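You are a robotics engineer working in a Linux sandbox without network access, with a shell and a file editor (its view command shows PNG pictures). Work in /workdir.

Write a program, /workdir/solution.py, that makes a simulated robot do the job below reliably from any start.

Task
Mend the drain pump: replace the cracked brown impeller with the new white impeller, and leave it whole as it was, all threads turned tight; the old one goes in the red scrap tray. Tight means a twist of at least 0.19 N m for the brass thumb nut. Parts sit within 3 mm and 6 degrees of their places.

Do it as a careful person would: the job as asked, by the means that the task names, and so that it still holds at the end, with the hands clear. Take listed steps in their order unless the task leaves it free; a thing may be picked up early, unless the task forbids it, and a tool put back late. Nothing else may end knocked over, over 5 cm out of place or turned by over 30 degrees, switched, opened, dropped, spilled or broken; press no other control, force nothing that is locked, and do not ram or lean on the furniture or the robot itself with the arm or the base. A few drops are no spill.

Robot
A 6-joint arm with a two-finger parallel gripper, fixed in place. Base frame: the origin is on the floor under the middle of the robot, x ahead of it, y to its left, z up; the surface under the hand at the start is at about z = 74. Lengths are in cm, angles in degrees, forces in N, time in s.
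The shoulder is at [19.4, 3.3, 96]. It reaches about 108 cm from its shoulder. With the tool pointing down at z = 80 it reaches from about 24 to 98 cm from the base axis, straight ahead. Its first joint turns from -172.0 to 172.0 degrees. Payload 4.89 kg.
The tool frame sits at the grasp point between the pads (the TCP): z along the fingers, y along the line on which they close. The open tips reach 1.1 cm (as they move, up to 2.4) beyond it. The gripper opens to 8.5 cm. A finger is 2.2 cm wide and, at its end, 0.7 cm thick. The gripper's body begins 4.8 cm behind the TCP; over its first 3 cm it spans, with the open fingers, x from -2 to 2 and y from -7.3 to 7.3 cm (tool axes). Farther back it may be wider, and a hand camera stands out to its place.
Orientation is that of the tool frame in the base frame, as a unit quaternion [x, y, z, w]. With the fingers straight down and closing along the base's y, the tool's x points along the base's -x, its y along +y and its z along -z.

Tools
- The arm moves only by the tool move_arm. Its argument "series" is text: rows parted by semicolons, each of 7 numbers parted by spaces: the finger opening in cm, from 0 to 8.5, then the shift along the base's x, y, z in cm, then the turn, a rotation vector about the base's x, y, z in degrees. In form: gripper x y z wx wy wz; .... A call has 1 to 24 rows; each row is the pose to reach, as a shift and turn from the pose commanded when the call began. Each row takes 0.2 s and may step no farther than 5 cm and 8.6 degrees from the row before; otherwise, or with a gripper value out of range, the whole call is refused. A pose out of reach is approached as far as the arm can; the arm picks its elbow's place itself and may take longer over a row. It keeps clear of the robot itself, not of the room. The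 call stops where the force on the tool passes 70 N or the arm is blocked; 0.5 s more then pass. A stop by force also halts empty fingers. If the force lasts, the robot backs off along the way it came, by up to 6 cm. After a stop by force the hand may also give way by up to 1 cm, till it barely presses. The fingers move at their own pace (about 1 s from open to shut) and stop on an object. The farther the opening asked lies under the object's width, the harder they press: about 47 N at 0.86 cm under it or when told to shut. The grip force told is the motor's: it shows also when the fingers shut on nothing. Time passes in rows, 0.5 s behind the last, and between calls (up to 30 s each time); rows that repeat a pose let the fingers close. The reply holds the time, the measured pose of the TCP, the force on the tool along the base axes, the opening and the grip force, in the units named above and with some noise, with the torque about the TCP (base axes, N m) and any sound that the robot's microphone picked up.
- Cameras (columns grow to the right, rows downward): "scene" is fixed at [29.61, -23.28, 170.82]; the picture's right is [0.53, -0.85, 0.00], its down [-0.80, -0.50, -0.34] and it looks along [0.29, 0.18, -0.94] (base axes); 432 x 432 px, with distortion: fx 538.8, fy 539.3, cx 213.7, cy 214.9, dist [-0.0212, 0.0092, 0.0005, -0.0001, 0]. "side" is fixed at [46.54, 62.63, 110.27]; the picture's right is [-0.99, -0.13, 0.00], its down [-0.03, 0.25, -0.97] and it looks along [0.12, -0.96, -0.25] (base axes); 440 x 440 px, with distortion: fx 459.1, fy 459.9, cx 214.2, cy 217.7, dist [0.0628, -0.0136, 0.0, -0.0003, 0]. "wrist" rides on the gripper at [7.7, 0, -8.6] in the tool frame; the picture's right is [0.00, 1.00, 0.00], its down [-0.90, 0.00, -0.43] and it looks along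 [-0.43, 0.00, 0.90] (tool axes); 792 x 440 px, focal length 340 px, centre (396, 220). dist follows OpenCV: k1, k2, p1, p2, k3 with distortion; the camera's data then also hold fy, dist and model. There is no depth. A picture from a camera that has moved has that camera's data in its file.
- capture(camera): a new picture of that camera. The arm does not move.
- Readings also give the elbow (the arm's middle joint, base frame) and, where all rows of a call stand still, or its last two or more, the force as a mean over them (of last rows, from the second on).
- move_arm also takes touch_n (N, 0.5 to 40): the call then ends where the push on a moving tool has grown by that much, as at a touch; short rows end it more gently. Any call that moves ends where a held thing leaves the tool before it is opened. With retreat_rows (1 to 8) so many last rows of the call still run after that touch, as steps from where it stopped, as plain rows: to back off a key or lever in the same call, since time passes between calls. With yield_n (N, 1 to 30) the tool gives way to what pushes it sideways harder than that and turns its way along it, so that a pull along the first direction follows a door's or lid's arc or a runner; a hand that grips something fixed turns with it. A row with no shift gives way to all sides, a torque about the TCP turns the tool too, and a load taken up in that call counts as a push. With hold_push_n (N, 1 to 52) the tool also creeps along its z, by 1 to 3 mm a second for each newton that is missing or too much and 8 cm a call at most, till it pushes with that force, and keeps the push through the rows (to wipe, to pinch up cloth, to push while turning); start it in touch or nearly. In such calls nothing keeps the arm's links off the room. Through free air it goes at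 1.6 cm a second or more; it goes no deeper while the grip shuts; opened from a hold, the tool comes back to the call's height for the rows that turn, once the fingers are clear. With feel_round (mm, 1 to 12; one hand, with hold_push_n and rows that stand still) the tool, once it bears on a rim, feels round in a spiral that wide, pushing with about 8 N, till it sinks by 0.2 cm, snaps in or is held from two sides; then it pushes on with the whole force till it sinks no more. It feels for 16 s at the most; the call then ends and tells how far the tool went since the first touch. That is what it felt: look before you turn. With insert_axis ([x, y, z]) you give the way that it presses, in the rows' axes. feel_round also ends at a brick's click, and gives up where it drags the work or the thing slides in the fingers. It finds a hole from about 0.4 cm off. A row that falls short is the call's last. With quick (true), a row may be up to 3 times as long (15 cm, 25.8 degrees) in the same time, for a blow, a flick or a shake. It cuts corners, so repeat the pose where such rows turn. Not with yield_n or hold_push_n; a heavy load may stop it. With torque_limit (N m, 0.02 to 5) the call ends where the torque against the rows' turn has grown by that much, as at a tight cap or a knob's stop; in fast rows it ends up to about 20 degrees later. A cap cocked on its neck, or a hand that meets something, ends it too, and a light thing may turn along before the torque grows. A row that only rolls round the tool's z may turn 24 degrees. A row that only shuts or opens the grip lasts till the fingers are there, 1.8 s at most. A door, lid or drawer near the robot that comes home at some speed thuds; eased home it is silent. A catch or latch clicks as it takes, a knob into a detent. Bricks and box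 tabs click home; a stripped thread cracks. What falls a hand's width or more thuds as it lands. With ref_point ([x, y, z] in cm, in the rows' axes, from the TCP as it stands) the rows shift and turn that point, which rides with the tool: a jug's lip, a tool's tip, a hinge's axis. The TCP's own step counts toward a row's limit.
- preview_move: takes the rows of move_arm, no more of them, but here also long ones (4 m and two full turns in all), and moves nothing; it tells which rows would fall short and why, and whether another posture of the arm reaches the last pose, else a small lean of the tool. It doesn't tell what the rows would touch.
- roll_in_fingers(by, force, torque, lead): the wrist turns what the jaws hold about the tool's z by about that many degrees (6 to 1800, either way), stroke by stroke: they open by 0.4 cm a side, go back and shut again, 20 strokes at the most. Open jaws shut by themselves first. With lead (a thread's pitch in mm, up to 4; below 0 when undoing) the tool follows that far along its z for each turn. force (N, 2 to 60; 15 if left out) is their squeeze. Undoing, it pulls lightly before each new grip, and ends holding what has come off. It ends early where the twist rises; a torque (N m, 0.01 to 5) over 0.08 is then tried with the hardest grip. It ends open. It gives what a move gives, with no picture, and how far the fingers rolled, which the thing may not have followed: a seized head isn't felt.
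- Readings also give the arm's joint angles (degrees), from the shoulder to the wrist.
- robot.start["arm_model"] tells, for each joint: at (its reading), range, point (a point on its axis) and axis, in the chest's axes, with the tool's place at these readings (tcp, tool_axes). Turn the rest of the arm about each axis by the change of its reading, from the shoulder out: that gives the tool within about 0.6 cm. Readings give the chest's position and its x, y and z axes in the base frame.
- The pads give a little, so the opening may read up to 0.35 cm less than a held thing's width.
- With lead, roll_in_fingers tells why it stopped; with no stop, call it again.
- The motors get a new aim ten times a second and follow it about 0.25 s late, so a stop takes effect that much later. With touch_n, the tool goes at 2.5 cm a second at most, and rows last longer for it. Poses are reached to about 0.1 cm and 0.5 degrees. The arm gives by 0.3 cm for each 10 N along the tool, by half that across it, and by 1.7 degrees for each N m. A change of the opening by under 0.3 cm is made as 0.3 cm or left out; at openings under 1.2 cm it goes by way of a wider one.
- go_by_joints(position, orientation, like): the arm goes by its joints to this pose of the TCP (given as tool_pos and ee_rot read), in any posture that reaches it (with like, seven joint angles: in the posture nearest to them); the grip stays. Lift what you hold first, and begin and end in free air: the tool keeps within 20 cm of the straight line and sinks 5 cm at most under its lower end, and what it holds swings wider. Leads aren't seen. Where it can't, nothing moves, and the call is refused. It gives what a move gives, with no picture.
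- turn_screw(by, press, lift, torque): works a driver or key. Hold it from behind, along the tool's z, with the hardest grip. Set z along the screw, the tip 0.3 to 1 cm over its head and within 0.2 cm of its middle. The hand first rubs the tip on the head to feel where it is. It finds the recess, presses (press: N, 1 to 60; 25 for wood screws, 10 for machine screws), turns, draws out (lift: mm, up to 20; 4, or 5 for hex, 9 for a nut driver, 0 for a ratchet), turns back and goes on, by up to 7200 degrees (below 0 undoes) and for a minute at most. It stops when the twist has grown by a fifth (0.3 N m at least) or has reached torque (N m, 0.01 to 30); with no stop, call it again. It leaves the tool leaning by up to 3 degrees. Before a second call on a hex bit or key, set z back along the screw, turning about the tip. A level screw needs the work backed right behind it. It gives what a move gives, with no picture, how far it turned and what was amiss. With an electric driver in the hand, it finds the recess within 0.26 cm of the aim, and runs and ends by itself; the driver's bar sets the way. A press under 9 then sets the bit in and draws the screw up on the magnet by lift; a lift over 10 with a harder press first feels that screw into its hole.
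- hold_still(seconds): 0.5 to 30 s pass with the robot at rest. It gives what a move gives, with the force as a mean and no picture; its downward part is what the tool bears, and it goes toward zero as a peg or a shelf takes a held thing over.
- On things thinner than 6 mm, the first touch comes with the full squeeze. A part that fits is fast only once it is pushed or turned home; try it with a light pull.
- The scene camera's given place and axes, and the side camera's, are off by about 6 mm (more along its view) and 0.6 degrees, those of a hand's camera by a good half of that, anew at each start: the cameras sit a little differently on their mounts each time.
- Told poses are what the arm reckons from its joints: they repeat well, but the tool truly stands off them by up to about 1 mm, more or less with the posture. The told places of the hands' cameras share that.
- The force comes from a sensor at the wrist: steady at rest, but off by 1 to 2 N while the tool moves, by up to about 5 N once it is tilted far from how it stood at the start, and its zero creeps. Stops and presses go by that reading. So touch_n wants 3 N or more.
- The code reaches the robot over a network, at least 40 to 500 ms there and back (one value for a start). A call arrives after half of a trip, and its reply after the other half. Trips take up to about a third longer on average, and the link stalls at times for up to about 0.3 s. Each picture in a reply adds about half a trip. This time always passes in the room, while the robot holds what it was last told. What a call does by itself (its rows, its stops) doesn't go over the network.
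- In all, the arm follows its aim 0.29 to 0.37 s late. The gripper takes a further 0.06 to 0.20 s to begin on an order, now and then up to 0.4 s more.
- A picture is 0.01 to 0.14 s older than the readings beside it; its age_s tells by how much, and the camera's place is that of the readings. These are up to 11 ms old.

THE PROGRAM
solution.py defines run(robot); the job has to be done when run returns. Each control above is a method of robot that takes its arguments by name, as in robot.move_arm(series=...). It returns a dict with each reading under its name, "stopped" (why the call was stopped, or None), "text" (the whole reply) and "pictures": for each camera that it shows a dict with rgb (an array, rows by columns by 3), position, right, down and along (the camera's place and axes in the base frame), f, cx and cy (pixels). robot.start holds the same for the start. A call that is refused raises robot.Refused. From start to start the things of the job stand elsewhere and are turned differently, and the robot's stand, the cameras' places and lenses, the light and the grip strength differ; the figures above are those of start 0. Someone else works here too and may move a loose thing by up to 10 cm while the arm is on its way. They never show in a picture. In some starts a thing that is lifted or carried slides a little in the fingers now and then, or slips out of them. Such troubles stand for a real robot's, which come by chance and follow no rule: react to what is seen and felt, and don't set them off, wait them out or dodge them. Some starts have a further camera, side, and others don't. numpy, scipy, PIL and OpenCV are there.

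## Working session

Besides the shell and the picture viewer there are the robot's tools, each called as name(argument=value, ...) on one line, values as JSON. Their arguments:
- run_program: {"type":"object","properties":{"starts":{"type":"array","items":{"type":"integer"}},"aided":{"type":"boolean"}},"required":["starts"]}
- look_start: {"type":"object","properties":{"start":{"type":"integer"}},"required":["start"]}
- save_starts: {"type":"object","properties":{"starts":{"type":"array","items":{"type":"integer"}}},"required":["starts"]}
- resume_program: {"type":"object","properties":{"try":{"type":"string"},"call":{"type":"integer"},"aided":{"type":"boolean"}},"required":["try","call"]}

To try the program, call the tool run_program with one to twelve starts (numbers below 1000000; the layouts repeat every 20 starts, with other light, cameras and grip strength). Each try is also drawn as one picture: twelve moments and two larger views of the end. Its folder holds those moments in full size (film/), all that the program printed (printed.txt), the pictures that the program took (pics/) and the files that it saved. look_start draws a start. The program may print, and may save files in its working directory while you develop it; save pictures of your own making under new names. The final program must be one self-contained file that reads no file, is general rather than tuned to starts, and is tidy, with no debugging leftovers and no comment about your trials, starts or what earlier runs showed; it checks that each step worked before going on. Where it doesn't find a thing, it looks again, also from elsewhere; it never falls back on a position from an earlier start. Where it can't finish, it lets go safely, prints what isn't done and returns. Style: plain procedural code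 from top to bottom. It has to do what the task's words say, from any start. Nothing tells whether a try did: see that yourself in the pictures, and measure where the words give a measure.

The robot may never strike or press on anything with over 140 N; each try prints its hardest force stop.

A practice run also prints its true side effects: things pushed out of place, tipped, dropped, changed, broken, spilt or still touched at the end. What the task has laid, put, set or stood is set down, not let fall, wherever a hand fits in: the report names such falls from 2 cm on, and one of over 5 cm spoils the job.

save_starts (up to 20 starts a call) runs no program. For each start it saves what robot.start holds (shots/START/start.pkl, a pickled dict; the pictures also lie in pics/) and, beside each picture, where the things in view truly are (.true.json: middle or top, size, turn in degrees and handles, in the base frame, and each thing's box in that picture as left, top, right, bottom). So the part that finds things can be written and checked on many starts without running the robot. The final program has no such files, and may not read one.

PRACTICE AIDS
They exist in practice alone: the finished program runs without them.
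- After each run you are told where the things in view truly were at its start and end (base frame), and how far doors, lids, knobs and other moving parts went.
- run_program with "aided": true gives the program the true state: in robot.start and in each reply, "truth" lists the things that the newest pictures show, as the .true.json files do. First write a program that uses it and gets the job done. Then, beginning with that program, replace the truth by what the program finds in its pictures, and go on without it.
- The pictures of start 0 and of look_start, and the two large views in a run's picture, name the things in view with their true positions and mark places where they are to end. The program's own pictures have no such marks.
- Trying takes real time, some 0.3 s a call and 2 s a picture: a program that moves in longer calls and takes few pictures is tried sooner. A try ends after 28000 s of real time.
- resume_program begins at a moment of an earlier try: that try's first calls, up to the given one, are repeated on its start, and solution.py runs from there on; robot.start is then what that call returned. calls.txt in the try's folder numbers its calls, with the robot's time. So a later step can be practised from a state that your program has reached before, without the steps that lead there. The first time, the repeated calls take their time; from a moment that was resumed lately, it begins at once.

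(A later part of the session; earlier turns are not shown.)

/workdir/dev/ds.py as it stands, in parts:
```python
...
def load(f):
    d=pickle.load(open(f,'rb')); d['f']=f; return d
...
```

```bash
cd /workdir; sed -n 960,1345p solution.py
```

```text
    _, spot, heading, over, tcp, left = min(options, key=lambda option: option[0])
    for _ in range(3):
        if still_held(travel(tcp + 3 * UP, heading, final, over=over + part['height'])) or not S['held']:
            break
    if S['held']:
        feel_down(here()[2] - tcp[2] + 3, 5)
        let_go(width + 2.2, 5)
        thing.update(pose=left if tilt_of(left) > 30 else (spot, np.eye(3)), level=S['table'])


def make_ready(thing):
    """See to it that a thing stands upright and in reach, wherever it is and however it lies."""
    for _ in range(16):
        if not study(thing):
            search(thing)
            if thing['level'] > S['table']:
                stand_up(thing)
        elif ready_to_take(thing):
            return
        else:
            stand_up(thing)
    raise RuntimeError(f"the {thing['name']} cannot be stood up")


def fetch(thing):
    """Get a thing into the fingers, upright."""
    for _ in range(8):
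        make_ready(thing)
        if take(thing):
            return
    raise RuntimeError(f"the {thing['name']} cannot be picked up")


def carry(place, heading):
    """Carry what is held over the pump's top, to have its underside at a place. True if it got there."""
    part = S['held']['part']
    top = DECK + (SPOUT_TOP if part is NUT else STUD_TOP) + 1
    return still_held(travel(place + part['grip'] * UP, heading,
                             over=top + part['grip'] - finger_reach(S['opening'])))


def set_down(thing, place):
    """Lower the thing from just above a place until it stands, and let go. True if it did."""
    part = thing['part']
    for force in (4, 8, 14):
        touched = feel_down(here()[2] - part['grip'] - place[2] + 2, force)
        if not still_held(False):
            return False
        if here()[2] - part['grip'] - place[2] < 0.3:
            break
    if not touched or here()[2] - part['grip'] - place[2] > 0.8:
        return False
    let_go(part['open'])
    thing.update(pose=(place, turned(heading_now() + thing['turn'])), level=place[2])
    return True


def park(thing):
    """Put the held thing down on a free spot of the table."""
    for _ in range(6):
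        if not S['held']:
            fetch(thing)
        spot = free_spot(thing, thing['wish'])
        if carry(spot + 1.2 * UP, usual_heading()) and set_down(thing, spot):
            return
        if S['held']:
            S['fixed'] = np.vstack([S['fixed'], spot + TRAY_RIM * UP])
    raise RuntimeError(f"the {thing['name']} cannot be put down")


def find_tray():
    """Note the middle of the tray's floor, and return its corners."""
    lookouts = [S['tray']] * 2 if 'tray' in S else []
    for lookout in lookouts + [beside_pump(x, y) for x in (-24, 0, 24) for y in (8, -12, 18)]:
        ahead = 5 * turned(direction(lookout[:2] - BASE))[:, 0]
        if (corners := tray_corners(look_over(lookout + ahead))) is not None:
            S['tray'] = np.r_[corners.mean(axis=0), S['table'] + TRAY_FLOOR]
            return corners
    raise RuntimeError('the scrap tray is nowhere to be seen')


def over_tray():
    """True if the tray's floor shows all round the place where the held thing is to stand."""
    view = look()
    pixels = project(view, S['tray'] + ring(3.3, 0, 36)[:, :3])[None]
    red, bare = (sample(view[name], pixels).sum() for name in ('red', 'table'))
    return red > 8 and bare < 1


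def lies_in_tray(thing):
    """Look for a thing that has slipped. True if it lies in the tray with both of its ends."""
    if not study(thing):
        search(thing)
    corners = find_tray()
    ends = placed([0 * UP, thing['part']['height'] * UP], thing['pose'])
    inside = all(cv2.pointPolygonTest(corners, (x, y), True) > 0 for x, y, _ in ends)
    return inside and tilt_of(thing['pose']) > 10


def scrap(thing):
    """Take the old impeller out and put it in the tray."""
    find_tray()
    for attempt in range(6):
        if not S['held']:
            if attempt and lies_in_tray(thing):
                return
            fetch(thing)
        if not carry(S['tray'] + (TRAY_RIM + 1) * UP, usual_heading()):
            continue
        if over_tray() and carry(S['tray'] + 1.2 * UP, usual_heading()) and over_tray():
            if set_down(thing, S['tray']):
                return
        elif S['held']:
            find_tray()
    raise RuntimeError('the old impeller cannot be put in the tray')


# ---------------------------------------------------------------- fitting

def offer(thing, seat, mouth, heading):
    """Bring the thing just gripped exactly over its seat, its underside at the height of the mouth.
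    False if it has moved in the fingers, or left them, on the way."""
    part = thing['part']
    give = 0 if part is NUT else 1.5
    gripped = here()
    if not still_held(go(gripped + 0.5 * UP, step=1)):
        return False
    view = look()
    pose, share = fit_edges(view, part, (thing['pose'][0] + here() - gripped, thing['pose'][1]), give)
    if share < 0.6 * part['fit'] or tilt_of(pose) > 4:
        return False
    axes, place = eye(view)
    hold = axes @ (pose[0] - place), axes @ pose[1]
    upper = dict(part, edges=part['edges'][part['edges'][:, 2] > 1])
    seen = project(view, placed(upper['edges'][:, :3], fit_edges(view, upper, pose, give, 0.3)[0]))
    if not part['round']:
        heading = heading_now() + wrap(direction(seat[1][:, 0]) - direction(pose[1][:, 0]))
    target = np.r_[seat[0][:2], mouth + part['grip']]
    if not carry(target + (2.5 - part['grip']) * UP, heading):
        return False
    for over in (2.5, 0, 0):
        if over == 0 and here()[2] > target[2] + 1:
            if not still_held(go(target, heading, step=0.5, touch_n=5)):
                return False
        settle(target + over * UP, heading)
        view = look()
        axes, place = eye(view)
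        pose = place + hold[0] @ axes, axes.T @ hold[1]
        fitted, share = fit_edges(view, upper, pose, give, 0.3)
        slide = np.linalg.norm(project(view, placed(upper['edges'][:, :3], fitted)) - seen, axis=1).mean()
        if share < 0.5 * part['fit'] or slide > 1.5:
            if still_held(False):
                print(f"The {thing['name']} has moved in the fingers.")
            return False
        target = np.r_[seat[0][:2], mouth] + here() - pose[0]
        if not part['round']:
            heading = heading_now() + wrap(direction(seat[1][:, 0]) - direction(pose[1][:, 0]))
    settle(target, heading)
    return True


def sink(depth, slack):
    """Lower what is offered until it stops within the slack of the depth, feeling round for
    the way in if it stops short. True if it went in."""
    start, heading = here(), heading_now()
    for shift in np.vstack([np.zeros(3), ring(0.07, 0, 6)[:, :3], ring(0.14, 0, 8)[:, :3]]):
        if shift.any():
            go([*here()[:2], min(here()[2] + 0.4, start[2])], step=1)
            settle(np.r_[(start + shift)[:2], here()[2]], heading)
        for force in (4, 8):
            touched = feel_down(here()[2] - start[2] + depth + 0.5, force)
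            if not still_held(False):
                return False
            if here()[2] - start[2] + depth < slack:
                return touched
    go(start, step=1)
    return False


def install(thing, seat, mouth):
    """Put a loose part into its seat in the pump and see that it sits there."""
    part = thing['part']
    for _ in range(6):
        fetch(thing)
        if offer(thing, seat, mouth, usual_heading()) and sink(mouth - seat[0][2], 0.15):
            let_go(part['open'], 5)
            thing.update(pose=seat, level=seat[0][2])
            view = look()
            fitted, share = fit_edges(view, part, seat)
            if not part['round'] and overlap(view, part, fitted) < 0.75:
                raise RuntimeError(f"the {thing['name']} does not face the right way")
            if share > 0.7 * part['fit'] and apart(fitted[0], seat[0]) < 0.2:
                return
        elif S['held']:
            park(thing)
    raise RuntimeError(f"the {thing['name']} does not go into its seat")


# ---------------------------------------------------------------- nuts

def caught():
    """Draw the gripped nut up gently. True if its thread holds it back."""
    return go(here() + 0.9 * UP, step=0.15, touch_n=4)


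def unscrew(nut):
    """Undo a nut stroke by stroke, pulling lightly, until it comes off in the fingers."""
    above = nut['pose'][0] + (NUT['grip'] + 4.5) * UP
    heading = bearing(above) - 165
    travel(above, heading, opening=LOOSE)
    for over in (4.5, 0):
        go(nut['pose'][0] + (NUT['grip'] + over) * UP, heading, step=0.5, touch_n=8)
        settle(np.r_[nut['pose'][0][:2], here()[2]], heading)
        fitted, share = fit_edges(look(), NUT, nut['pose'])
        if share > NUT['fit'] and apart(fitted[0], nut['pose'][0]) < 0.15:
            nut['pose'] = nut['seat'] = fitted
    for stroke in range(14):
        lift = PITCH * 330 / 360
        height = nut['seat'][0][2] + min(stroke * lift, 0.6)
        go(np.r_[nut['seat'][0][:2], height + NUT['grip']], heading)
        free = S['now']['force'][2]
        first = 24 if stroke == 0 else 0
        if first:
            spin(first, opening=SHUT, pace=8)
        spin(330 - first, lift + 0.3, SHUT)
        if not holding():
            raise RuntimeError('a nut cannot be gripped')
        if stroke > 3 and S['now']['force'][2] > free - 3 and not caught():
            S['held'] = nut
            return
        spin(wrist_angle() - 165, -0.3, LOOSE)
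    raise RuntimeError('a nut does not come off')


def regrip(nut, turned_by):
    """Open, turn back for a whole stroke and centre the fingers on a nut that is on its stud."""
    spin(wrist_angle() + 165, opening=LOOSE)
    up = max(0.55 - turned_by * PITCH / 360, 0)
    go(nut['seat'][0] + (NUT['grip'] + up) * UP, bearing(nut['seat'][0]) + 165)


def start_thread(nut):
    """Turn the nut that sits on the stud's tip until a light pull shows that the thread has caught."""
    for _ in range(3):
        spin(wrist_angle() - 165, -PITCH, SHUT, hold_push_n=5, torque_limit=0.2)
        if caught():
            return True
        if not feel_down(1.5) or here()[2] > nut['seat'][0][2] + NUT['grip'] + 0.7:
            return False
        regrip(nut, 0)
    grip(SHUT)
    return False


def nudge_tight(proofs):
    """Turn on in small steps, feeling the twist. True once the nut has borne a tight twist
    so many times; False if it is still slack."""
    twists = []
    while wrist_angle() < 166:
        spin(-4, opening=SHUT)
        twists.append(S['now']['moment'][2])
        if sum(twist >= TIGHT for twist in twists[-3:]) >= proofs:
            return True
        if len(twists) > 4 and max(twists[-5:]) < 0.1:
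            break
    return False


def run_down(nut):
    """Screw a started nut down until it is tight."""
    turned_by = 330
    for _ in range(24):
        if wrist_angle() > 120:
            regrip(nut, turned_by)
        before = wrist_angle()
        stopped = spin(before - 160, (before - 160) * PITCH / 360, SHUT,
                       23.5 if turned_by < 1750 else 14.5, torque_limit=0.2)
        if not holding():
            break
        if (stopped or turned_by > 2300) and nudge_tight(2):
            return let_go(LOOSE, 4.5)
        turned_by += wrist_angle() - before
    raise RuntimeError('a nut does not get tight')


def screw_on(nut):
    """Put a loose nut back on its stud and tighten it."""
    seat = nut['seat']
    mouth = S['pump'][0][2] + STUD_TOP + 0.5
    for _ in range(6):
        fetch(nut)
        if (offer(nut, seat, mouth, bearing(seat[0]) + 165)
                and sink(mouth - seat[0][2] - 0.6, 0.14) and start_thread(nut)):
            S['held'] = None
            nut.update(pose=seat, level=seat[0][2])
            return run_down(nut)
        if S['held']:
            park(nut)
    raise RuntimeError('a nut does not go on its stud')


def check_nut(nut):
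    """See that a nut is down on the housing, and feel that it is still tight."""
    tcp = nut['seat'][0] + NUT['grip'] * UP
    heading = bearing(tcp) + 60
    travel(tcp + 4.5 * UP, heading, opening=LOOSE)
    go(tcp, heading, step=0.5, touch_n=8)
    settle(tcp, heading)
    fitted, share = fit_edges(look(), NUT, nut['seat'])
    if nudge_tight(1):
        let_go(LOOSE, 4.5)
    else:
        run_down(nut)
    if share < NUT['fit'] or apart(fitted[0], nut['seat'][0]) > 0.2:
        raise RuntimeError('a nut is tight, but is not seen to be down on the housing')


# ---------------------------------------------------------------- the job

def add_thing(name, part, wish, seat=None):
    """Note a loose thing: the spot beside the pump where it is best put down, and its seat in the pump."""
    pose = seat and (beside_pump(*seat), S['pump'][1])
    S['things'].append(dict(name=name, part=part, wish=wish, pose=pose, seat=pose,
                            level=pose and pose[0][2], turn=-90, overlap=1.0, failed=[]))
    return S['things'][-1]


def mend(todo):
    """Do the whole job, striking each step off the list when it is done."""
    find_pump()
    nuts = [add_thing('nut', NUT, (28 - 7 * k, -11), [*stud[:2], EAR_TOP]) for k, stud in enumerate(STUDS)]
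    housing = add_thing('housing', HOUSING, (-25, -13), [0, 0, 0])
    strainer = add_thing('strainer', STRAINER, (-15, -5), [0, 0, 0])
    old = add_thing('old impeller', impeller('brown'), BENCHES[0], [0, 0, BORE_FLOOR])
    new = add_thing('new impeller', impeller('white'), BENCHES[0])
    search(new)
    if not ready_to_take(new):
        make_ready(new)
    todo.pop(0)

    for nut in nuts:
        unscrew(nut)
        park(nut)
    todo.pop(0)
    for thing in (housing, strainer):
        fetch(thing)
        park(thing)
    todo.pop(0)
    scrap(old)
    todo.pop(0)

    deck = S['pump'][0][2]
    install(new, old['seat'], deck + 0.9)
    todo.pop(0)
    install(strainer, strainer['seat'], deck + 1.0)
    install(housing, housing['seat'], deck + 2.2)
    todo.pop(0)
    for nut in reversed(nuts):
        screw_on(nut)
    for nut in nuts:
        check_nut(nut)
    todo.pop(0)


def clear_hands():
    """Put down what is still held, open the fingers and lift the hand out of the way."""
    if S['held'] and abs(lean_now()) < 3:
        with suppress(RuntimeError):
            park(S['held'])
    if S['held']:
        feel_down(here()[2] - S['table'])
    let_go(min(S['now']['finger_gap'] + 1.5, 8.5))
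    rise_to(S['table'] + HIGH)


def run(robot):
    S.update(robot=robot, now=robot.start, opening=8.5, held=None, things=[], mount=np.zeros(6), table=74.0)
    todo = ['find the pump and the new impeller', 'take the nuts off', 'take the housing and the strainer off',
            'put the old impeller in the scrap tray', 'put the new impeller in',
            'put the strainer and the housing back', 'screw the nuts on tight']
    try:
        mend(todo)
        print('The pump is mended.')
    except Exception as trouble:
        print(f"Stopped, as {trouble}. Not done: {'; '.join(todo)}.")
    clear_hands()
```

```bash
cd /workdir/runs/024_start57; ls; ls pics | tail -50 | tr '\n' ' '; echo; head -3 calls.txt | cut -c1-300; awk '{print}' calls.txt | sed -n 335,410p | cut -c1-200
```

```text
calls.txt
film
film.png
pics
printed.txt
solution.py
426_wrist.json 426_wrist.png 429_wrist.json 429_wrist.png 432_wrist.json 432_wrist.png 435_wrist.json 435_wrist.png 439_wrist.json 439_wrist.png 442_wrist.json 442_wrist.png 444_wrist.json 444_wrist.png 446_wrist.json 446_wrist.png 448_wrist.json 448_wrist.png 450_wrist.json 450_wrist.png 452_wrist.json 452_wrist.png 454_wrist.json 454_wrist.png 456_wrist.json 456_wrist.png 459_wrist.json 459_wrist.png 461_wrist.json 461_wrist.png 464_wrist.json 464_wrist.png 468_wrist.json 468_wrist.png 470_wrist.json 470_wrist.png 472_wrist.json 472_wrist.png 474_wrist.json 474_wrist.png 476_wrist.json 476_wrist.png 478_wrist.json 478_wrist.png 480_wrist.json 480_wrist.png 482_wrist.json 482_wrist.png 484_wrist.json 484_wrist.png 
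1 2.2 s move_arm
2 2.5 s capture
3 4.3 s move_arm
335 642.1 s capture
336 644.2 s move_arm
337 644.4 s capture
338 645.9 s move_arm
339 646.1 s capture
340 648.4 s move_arm
341 648.6 s capture
342 650.8 s move_arm
343 651.1 s capture
344 653.4 s move_arm
345 653.7 s capture
346 657.3 s move_arm
347 657.6 s capture
348 660.1 s move_arm
349 660.4 s capture
350 662.8 s move_arm
351 665.4 s move_arm
352 665.7 s capture
353 667.8 s move_arm
354 668.1 s capture
355 670.5 s move_arm
356 671.7 s move_arm
357 672.0 s capture
358 673.8 s move_arm
359 675.1 s move_arm
360 675.4 s capture
361 677.4 s move_arm
362 679.2 s move_arm
363 679.4 s capture
364 681.5 s move_arm
365 681.7 s capture
366 683.2 s move_arm
367 683.5 s capture
368 685.7 s move_arm
369 686.0 s capture
370 688.0 s move_arm
371 688.3 s capture
372 690.6 s move_arm
373 690.9 s capture
374 694.5 s move_arm
375 694.9 s capture
376 697.3 s move_arm
377 697.6 s capture
378 700.3 s move_arm
379 703.8 s move_arm
380 704.1 s capture
381 707.4 s move_arm
382 709.4 s move_arm
383 709.6 s capture
384 712.1 s move_arm
385 713.2 s move_arm
386 713.5 s capture
387 715.4 s move_arm
388 716.5 s move_arm
389 716.8 s capture
390 719.0 s move_arm
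391 720.6 s move_arm
392 720.9 s capture
393 723.0 s move_arm
394 723.2 s capture
395 724.8 s move_arm
396 725.1 s capture
397 727.1 s move_arm
398 727.4 s capture
399 729.5 s move_arm
400 729.8 s capture
401 732.0 s move_arm
402 732.3 s capture
403 736.1 s move_arm
404 736.4 s capture
405 738.9 s move_arm
406 739.2 s capture
407 741.9 s move_arm
408 744.5 s move_arm
409 744.7 s capture
410 746.8 s move_arm
```

```bash
cd /workdir/runs/024_start57; sed -n 255,336p calls.txt | tr '\n' ';'; echo; ls pics/*.png | wc -l; ls pics | head -8; cat pics/484_wrist.json | head -40; ls pics/*.png | sed 's/.*\///' | tr '\n' ' '
```

```text
255 530.6 s capture;256 531.9 s move_arm;257 534.2 s move_arm;258 534.5 s capture;259 537.3 s move_arm;260 538.9 s move_arm;261 540.2 s move_arm;262 541.7 s move_arm;263 545.2 s move_arm;264 545.6 s capture;265 546.9 s move_arm;266 550.0 s move_arm;267 550.2 s capture;268 551.5 s move_arm;269 551.8 s capture;270 554.8 s move_arm;271 555.1 s capture;272 556.4 s move_arm;273 557.6 s move_arm;274 559.3 s move_arm;275 560.4 s move_arm;276 560.7 s capture;277 562.8 s move_arm;278 564.9 s move_arm;279 567.0 s move_arm;280 567.3 s capture;281 569.4 s move_arm;282 570.5 s move_arm;283 571.6 s move_arm;284 572.7 s move_arm;285 573.9 s move_arm;286 575.0 s move_arm;287 576.1 s move_arm;288 576.4 s capture;289 577.7 s move_arm;290 578.8 s move_arm;291 580.0 s move_arm;292 581.1 s move_arm;293 582.2 s move_arm;294 583.3 s move_arm;295 583.6 s capture;296 584.9 s move_arm;297 586.1 s move_arm;298 587.2 s move_arm;299 588.4 s move_arm;300 593.9 s move_arm;301 595.5 s move_arm;302 597.0 s move_arm;303 597.3 s capture;304 598.6 s move_arm;305 600.6 s move_arm;306 600.9 s capture;307 602.1 s move_arm;308 606.9 s move_arm;309 607.1 s capture;310 608.4 s move_arm;311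 608.6 s capture;312 611.5 s move_arm;313 611.9 s capture;314 613.7 s move_arm;315 614.9 s move_arm;316 615.2 s capture;317 617.3 s move_arm;318 620.1 s move_arm;319 622.4 s move_arm;320 623.6 s move_arm;321 625.5 s move_arm;322 625.7 s capture;323 628.0 s move_arm;324 629.4 s move_arm;325 629.6 s capture;326 632.3 s move_arm;327 632.6 s capture;328 635.1 s move_arm;329 636.2 s move_arm;330 636.5 s capture;331 638.4 s move_arm;332 639.5 s move_arm;333 639.8 s capture;334 641.9 s move_arm;335 642.1 s capture;336 644.2 s move_arm;
106
000_scene.json
000_scene.png
000_side.json
000_side.png
000_wrist.json
000_wrist.png
002_wrist.json
002_wrist.png
{"position": [48.02, -2.99, 113.66], "right": [-0.8074, 0.59, -0.0061], "down": [0.5311, 0.7312, 0.4283], "along": [0.2573, 0.3426, -0.9036], "f": 340.3, "cx": 396.0, "cy": 220.0, "age_s": 0.025}000_scene.png 000_side.png 000_wrist.png 002_wrist.png 006_wrist.png 009_wrist.png 014_wrist.png 018_wrist.png 023_wrist.png 026_wrist.png 031_wrist.png 039_wrist.png 042_wrist.png 044_wrist.png 047_wrist.png 054_wrist.png 061_wrist.png 109_wrist.png 114_wrist.png 158_wrist.png 167_wrist.png 205_wrist.png 208_wrist.png 210_wrist.png 212_wrist.png 230_wrist.png 233_wrist.png 235_wrist.png 237_wrist.png 246_wrist.png 249_wrist.png 251_wrist.png 253_wrist.png 256_wrist.png 259_wrist.png 261_wrist.png 278_wrist.png 280_wrist.png 283_wrist.png 285_wrist.png 287_wrist.png 299_wrist.png 302_wrist.png 308_wrist.png 312_wrist.png 314_wrist.png 316_wrist.png 321_wrist.png 325_wrist.png 333_wrist.png 341_wrist.png 349_wrist.png 352_wrist.png 355_wrist.png 357_wrist.png 360_wrist.png 363_wrist.png 369_wrist.png 372_wrist.png 374_wrist.png 377_wrist.png 380_wrist.png 382_wrist.png 385_wrist.png 387_wrist.png 389_wrist.png 391_wrist.png 393_wrist.png 395_wrist.png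 397_wrist.png 400_wrist.png 402_wrist.png 405_wrist.png 408_wrist.png 412_wrist.png 414_wrist.png 416_wrist.png 418_wrist.png 420_wrist.png 422_wrist.png 424_wrist.png 426_wrist.png 429_wrist.png 432_wrist.png 435_wrist.png 439_wrist.png 442_wrist.png 444_wrist.png 446_wrist.png 448_wrist.png 450_wrist.png 452_wrist.png 454_wrist.png 456_wrist.png 459_wrist.png 461_wrist.png 464_wrist.png 468_wrist.png 470_wrist.png 472_wrist.png 474_wrist.png 476_wrist.png 478_wrist.png 480_wrist.png 482_wrist.png 484_wrist.png 
```

```bash
cd /workdir/dev; cat > sheet57.py <<'E'
import sys,glob,cv2,numpy as np,json
d=sys.argv[1]; lo,hi=int(sys.argv[2]),int(sys.argv[3]); out=sys.argv[4]
fs=[f for f in sorted(glob.glob(d+'/pics/*_wrist.png')) if lo<=int(f.split('/')[-1].split('_')[0])<=hi]
ims=[]
for f in fs:
    im=cv2.resize(cv2.imread(f),(475,264),interpolation=cv2.INTER_AREA)
    j=json.load(open(f[:-4]+'.json'))
    cv2.putText(im,f.split('/')[-1][:-10]+' '+str(np.round(j['position'],1)),(4,16),0,0.5,(0,0,255),2)
    ims.append(im)
while len(ims)%4: ims.append(np.zeros_like(ims[0]))
cv2.imwrite(out,np.vstack([np.hstack(ims[i:i+4]) for i in range(0,len(ims),4)]))
print(len(fs))
E
python sheet57.py ../runs/024_start57 300 400 /tmp/s57.png
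```

```text
29
```

View /tmp/s57.png

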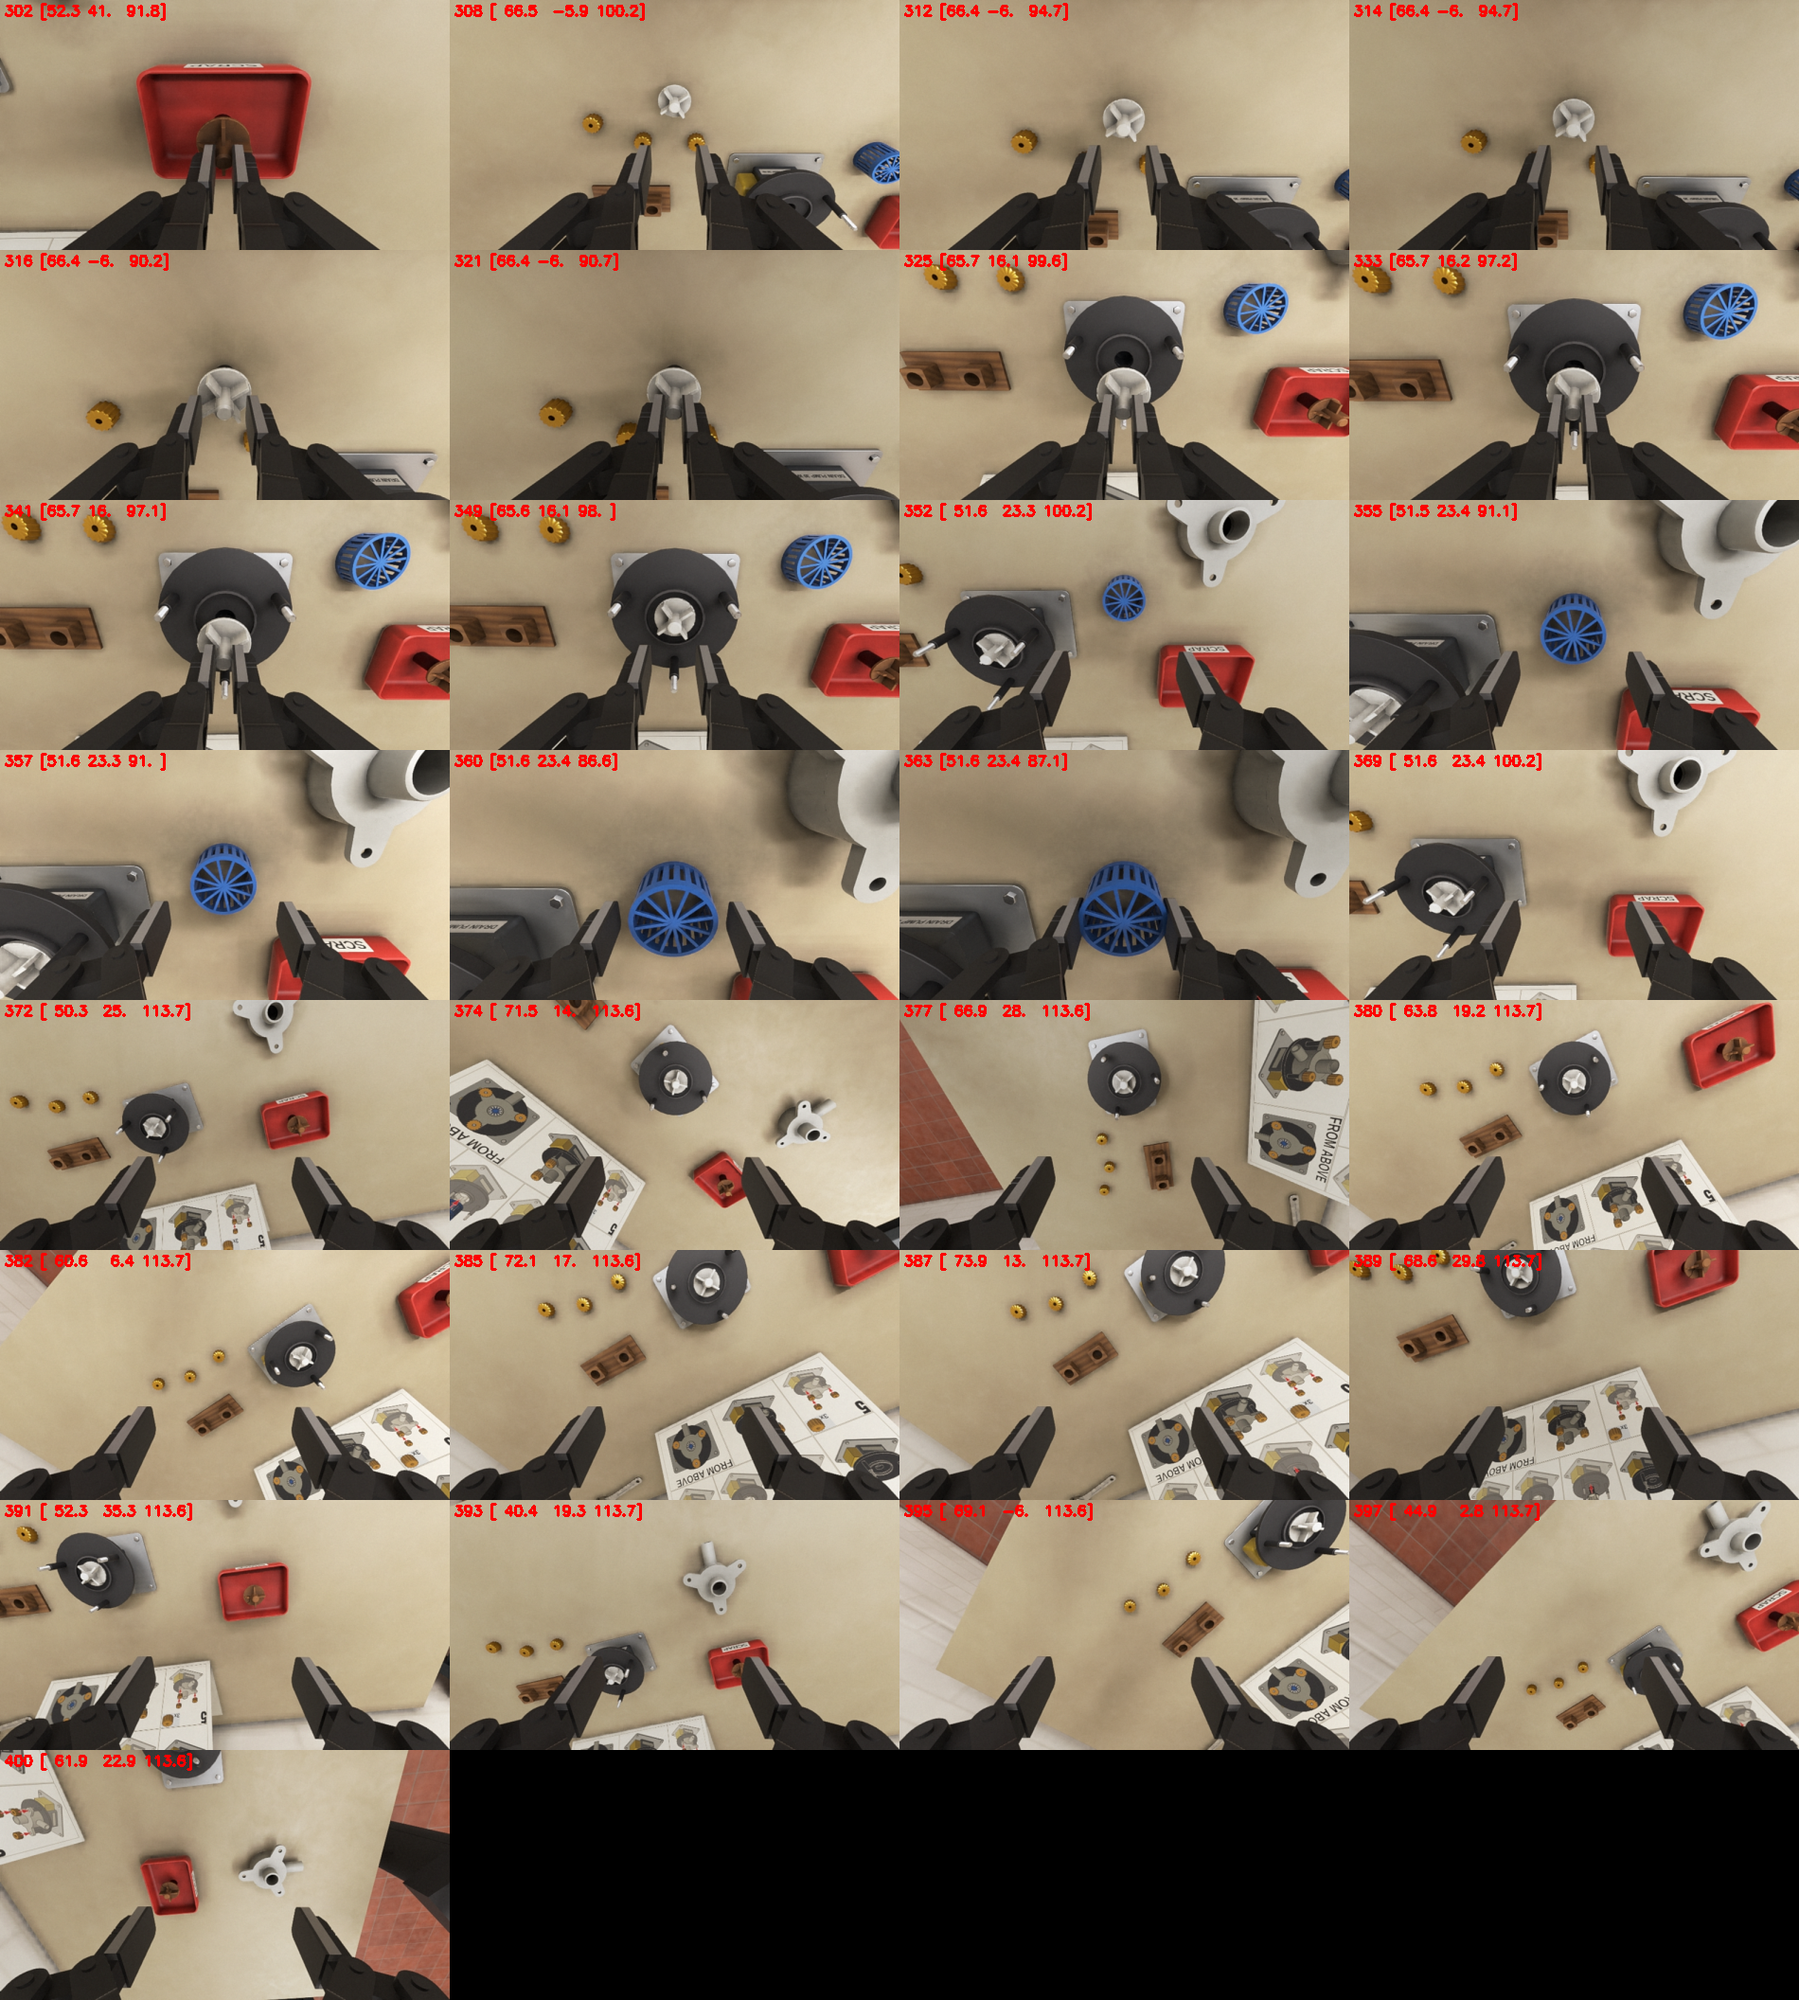

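```bash
cd /workdir/runs; for d in $(ls -d 0*_start* | sort); do s=$(grep -a -h "has slipped\|has moved in" $d/printed.txt 2>/dev/null | sed 's/The //; s/ has slipped.*/!/; s/ has moved.*/~/' | tr '\n' ' '); [ -n "$s" ] && echo "$d: $s"; done | grep -v "^01[5678]_\|^02[23]_" ; ls -d 0*_start* | cut -c1-3 | uniq -c | tr '\n' ';'; cd ../dev; python sheet57.py ../runs/024_start57 225 300 /tmp/s57a.png; python sheet57.py ../runs/024_start54 225 640 /tmp/s54.png
```

```text
009_start20: new impeller~ new impeller~ new impeller~ new impeller~ new impeller~ new impeller~ 
009_start21: new impeller~ new impeller~ new impeller~ new impeller~ new impeller~ new impeller~ 
013_start20: new impeller~ 
013_start21: strainer! strainer! 
013_start23: strainer! 
013_start24: nut! 
013_start26: nut! 
013_start28: new impeller~ 
013_start30: nut! nut! nut~ 
013_start31: new impeller! nut~ nut~ nut~ nut! 
014_start21: new impeller! strainer! 
014_start32: new impeller! strainer! housing! nut! nut! 
014_start33: new impeller! strainer! strainer! 
014_start34: new impeller! strainer! 
014_start35: new impeller! strainer! 
014_start36: new impeller! strainer! 
014_start37: new impeller! strainer! 
014_start38: housing! 
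014_start39: new impeller! strainer! 
014_start42: new impeller! strainer! 
021_start40: nut! 
021_start43: housing! nut! 
021_start46: new impeller! new impeller~ new impeller~ strainer~ housing~ nut~ nut! 
021_start50: nut! 
024_start54: strainer! strainer! strainer! strainer! nut! 
024_start57: strainer! strainer! 
024_start60: new impeller~ 
      1 002;      1 003;      1 004;      1 005;      3 006;     12 007;      4 008;      4 009;      1 010;      1 011;      1 012;     12 013;     10 014;      8 015;      8 016;     12 017;      8 018;      1 019;      1 020;     12 021;      8 022;      1 023;     12 024;17
85
```

View /tmp/s57a.png

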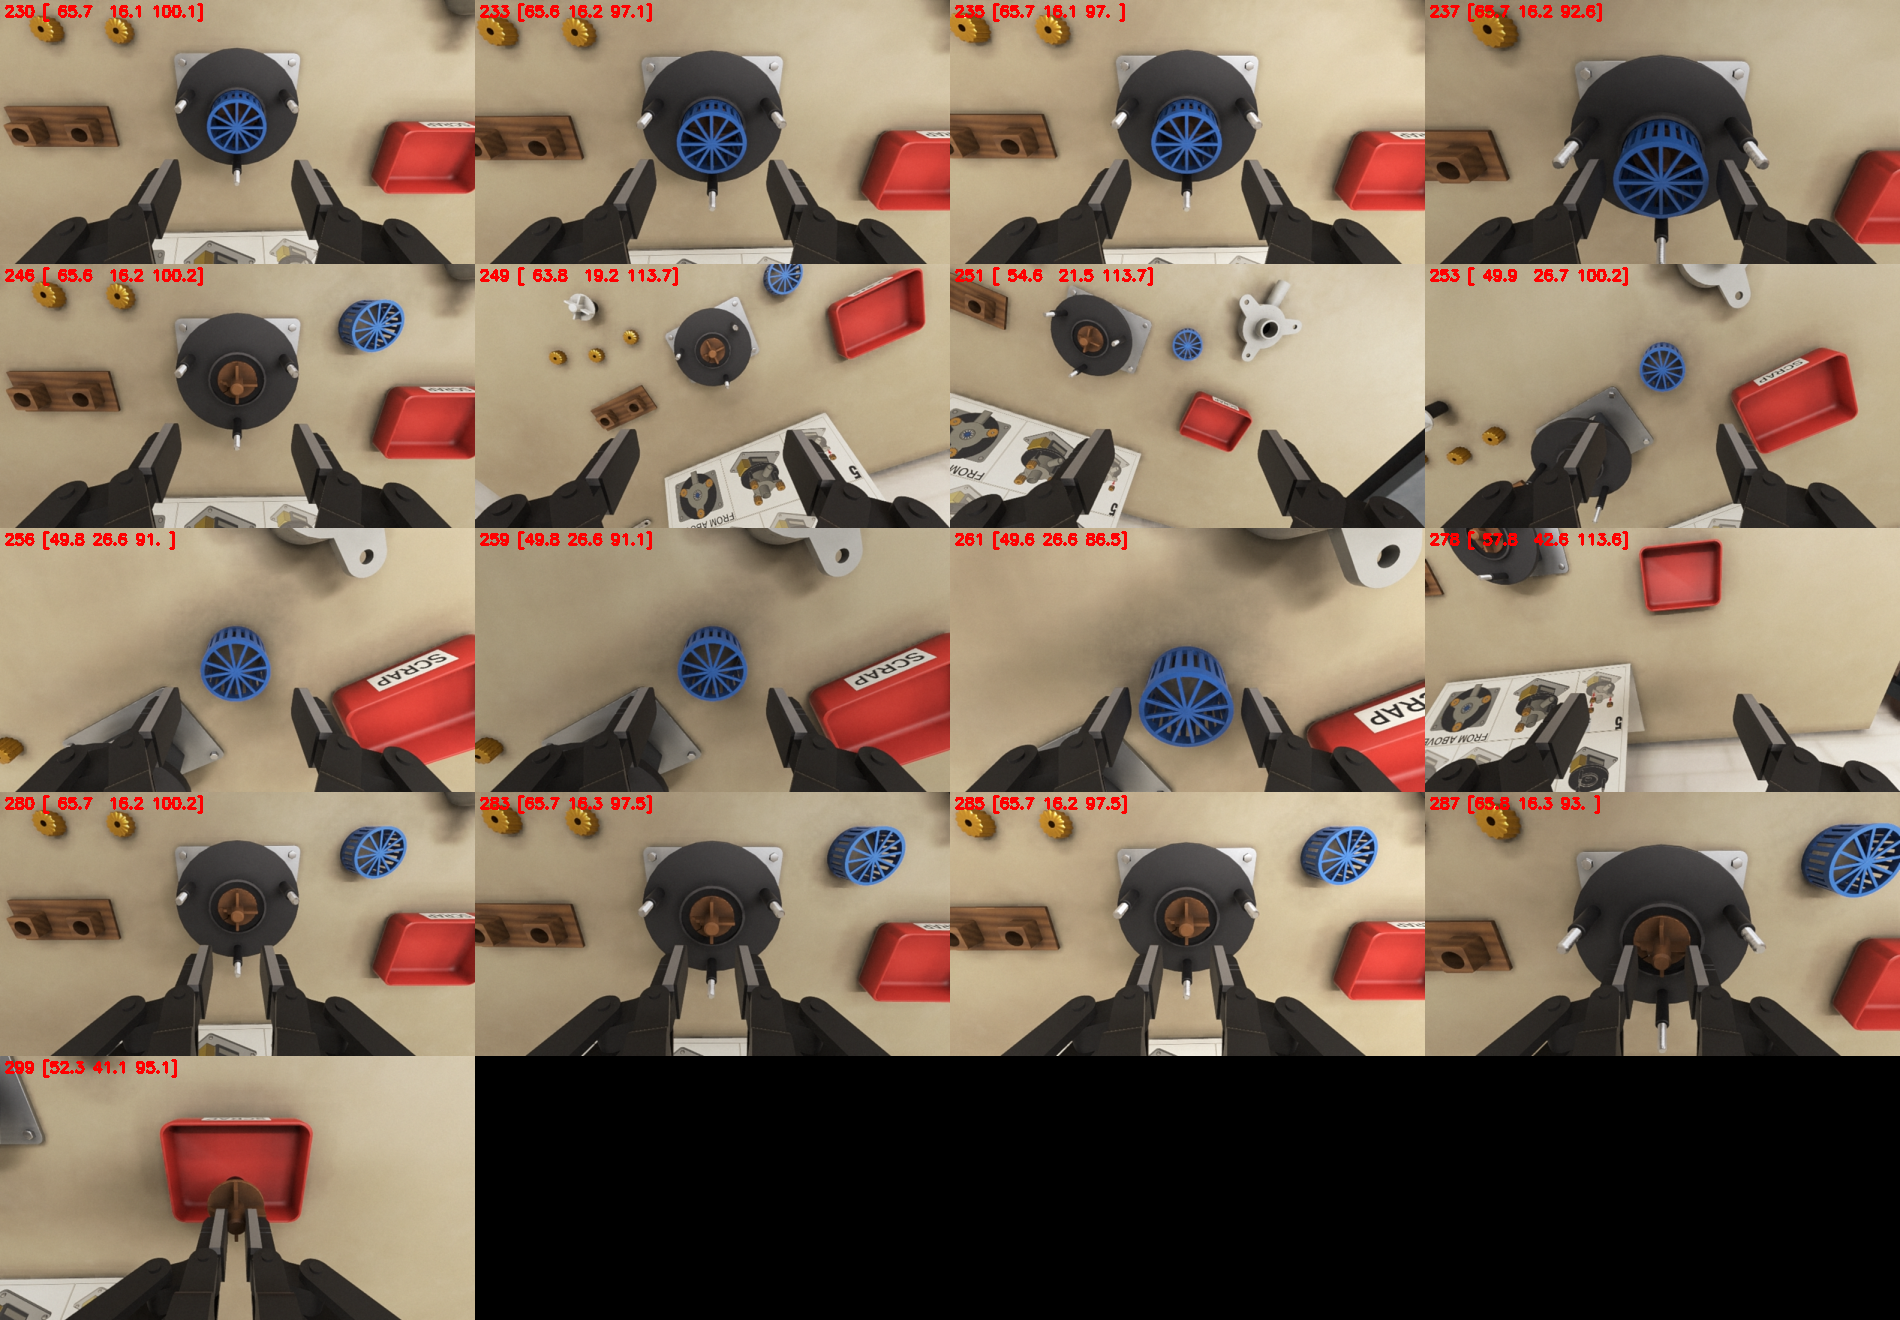

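```bash
cd /workdir; for r in 003 004 005 006 007 008 013 021; do f=$(ls -d runs/${r}_start* | head -1)/solution.py; echo "== $r"; grep -n "5\.2" $f | head -3 | cut -c1-200; done; cat dev/lg.sh; cat dev/p5_debug.py; cat dev/mk.sh; grep -a -n -B14 -A3 "strainer has slipped" runs/013_start21/printed.txt runs/013_start23/printed.txt | cut -c1-260
```

```text
== 003
== 004
== 005
== 006
96:    move([*c,85.2],step=.3); sh('pull'); move([*c,94],step=1); sh('up'); snap('i5'); snap('i5s','side'); tr('crack')
== 007
== 008
71:    rests=[(90, 0)], waist=(1.7, 5.25), width=5.25, open=6.8, shut=5.0, grip=3.9)
== 013
71:    rests=[(90, 0)], waist=(1.7, 5.25), width=5.25, open=6.8, shut=5.0, grip=3.9)
== 021
79:    rests=[(90, 0)], sway=20, waist=(1.7, 5.2), spare=[],
80:    width=5.2, open=6.8, bite=0.2, grip=3.9)
#!/bin/sh
# lg.sh run from to  : compact log
awk -v a=$2 -v b=$3 '$1+0>=a && $1+0<=b' /workdir/runs/$1/log.txt | grep -v " undo \| stud " | sed 's/  */ /g; s/\[ /[/g; s/ \]/]/g; s/, /,/g' | cut -c1-${4:-175}


# ================= development only
import pickle, traceback, functools, time as _time
np.set_printoptions(precision=2, suppress=True, linewidth=200)
_log = open('log.txt', 'w'); _depth = [0]; _n = [0]
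def _fmt(v):
    if isinstance(v, dict): return v.get('name', 'd')
    if isinstance(v, (float, np.floating)): return '%.2f' % v
    if isinstance(v, np.ndarray): return str(v) if v.size < 7 else 'A'
    if isinstance(v, tuple) and len(v) == 2 and getattr(v[1], 'shape', 0) == (3, 3): return 'P(%s t%.0f y%.1f)' % (v[0], tilt_of(v), direction(v[1][:, 0]))
    if isinstance(v, (tuple, list)): return '(' + ','.join(_fmt(x) for x in v[:45]) + ')'
    return str(v)
def note(tag, **kw):
    r = S['now']
    _log.write('%6.1f %s%s %s | %s F%s g%s/%s j%s%s\n' % (r.get('time', 0), ' ' * _depth[0], tag, ' '.join(k + '=' + _fmt(v) for k, v in kw.items()), r.get('tool_pos'), r.get('force'), r.get('finger_gap'), r.get('gripper_force'), round(r['joint angles'][-1]), ' STOP' if r.get('stopped') else '')); _log.flush()
def _wrap(name, enter=True):
    f = globals()[name]
    def g(*a, **k):
        if enter: note('>' + name, a=a)
        _depth[0] += 1
        try: r = f(*a, **k)
        finally: _depth[0] -= 1
        note('<' + name, r=r, **({'pose': a[0]['pose']} if a and isinstance(a[0], dict) and 'pose' in a[0] else {}))
        return r
    globals()[name] = g
for _f in 'find_pump search stand_up park scrap install unscrew screw_on check_nut'.split(): _wrap(_f)
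for _f in 'calibrate study take carry set_down offer start_thread over_tray lies_in_tray'.split(): _wrap(_f, False)
def look():
    pic = S['robot'].capture(camera='wrist')['pictures']['wrist']; v = make_view(pic, S['now']); _n[0] += 1
    pickle.dump(dict(pic=pic, r={k: x for k, x in S['now'].items() if k not in ('pictures', 'truth')}, mount=S['mount'], table=S['table'], pump=S.get('pump')), open('%03d_%d.pkl' % (_n[0], S['now'].get('time', 0)), 'wb'))
    return v
_send = send
def send(rows, **o):
    z0 = here(); st = _send(rows, **o)
    if st and 'touch_n' in o and np.linalg.norm(here() - z0) < .15: note('EARLY ' + S['now']['stopped'][:150], f=o['touch_n'])
    if st and 'touch_n' not in o and 'torque_limit' not in o: note('STOPPED ' + S['now']['stopped'][:110])
    if S['now'].get('heard'): note('HEARD ' + str(S['now']['heard']))
    return st
_fit = fit_edges
def fit_edges(view, part, pose, *a):
    r = _fit(view, part, pose, *a)
    if r[1] < part['fit']: note('lowfit', share=r[1], d=r[0][0] - pose[0], n=_n[0])
    return r
_map = map_table
def map_table(views):
    _map(views); note('map', table=S['table'], mount=S['mount'], pump=S['pump']); np.save('fixed.npy', (S['fixed'] - S['pump'][0]) @ S['pump'][1])
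_run = run
def run(robot):
    try: _run(robot)
    except Exception: print(traceback.format_exc()[-400:]); _log.write(traceback.format_exc()); _log.flush()
    print('t', S['now'].get('time'))
cd /workdir/dev; cat p1_model.py p2_vision.py > vis.py
cat p1_model.py p2_vision.py p3_move.py p4_job.py > full.py
cat full.py p5_debug.py > ../solution.py
runs/013_start21/printed.txt:1:The strainer has slipped out of the fingers.
runs/013_start21/printed.txt:2:The strainer has slipped out of the fingers.
runs/013_start21/printed.txt-3-Stopped, as the strainer cannot be stood up. Not done: put the strainer and the housing back; screw the nuts on tight.
runs/013_start21/printed.txt-4-t 854.7
--
runs/013_start23/printed.txt:1:The strainer has slipped out of the fingers.
runs/013_start23/printed.txt-2-The pump is mended.
runs/013_start23/printed.txt-3-t 1171.6
```

```bash
cd /workdir/dev; python sheet57.py ../runs/024_start54 345 560 /tmp/s54.png; ls ../runs/024_start54/pics/*.png | sed 's/.*\///; s/_wrist.png//' | tr '\n' ' '
```

```text
45
000_scene.png 000_side.png 000 002 005 009 014 018 023 026 031 039 042 044 047 059 065 115 120 163 165 203 206 208 210 222 226 228 230 241 243 246 248 250 262 265 271 274 276 279 284 287 289 292 295 298 300 302 307 322 326 328 330 334 338 342 343 348 351 354 356 358 367 374 377 379 381 386 402 408 419 422 424 429 435 444 448 450 452 457 472 477 487 491 493 495 498 500 502 509 516 519 520 524 528 531 533 535 540 550 552 559 564 566 570 572 574 577 583 585 586 687 690 692 694 703 708 712 714 716 719 721 723 729 734 749 754 767 770 772 774 777 787 791 792 843 846 848 850 859 869 878 885 933 946 966 
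```

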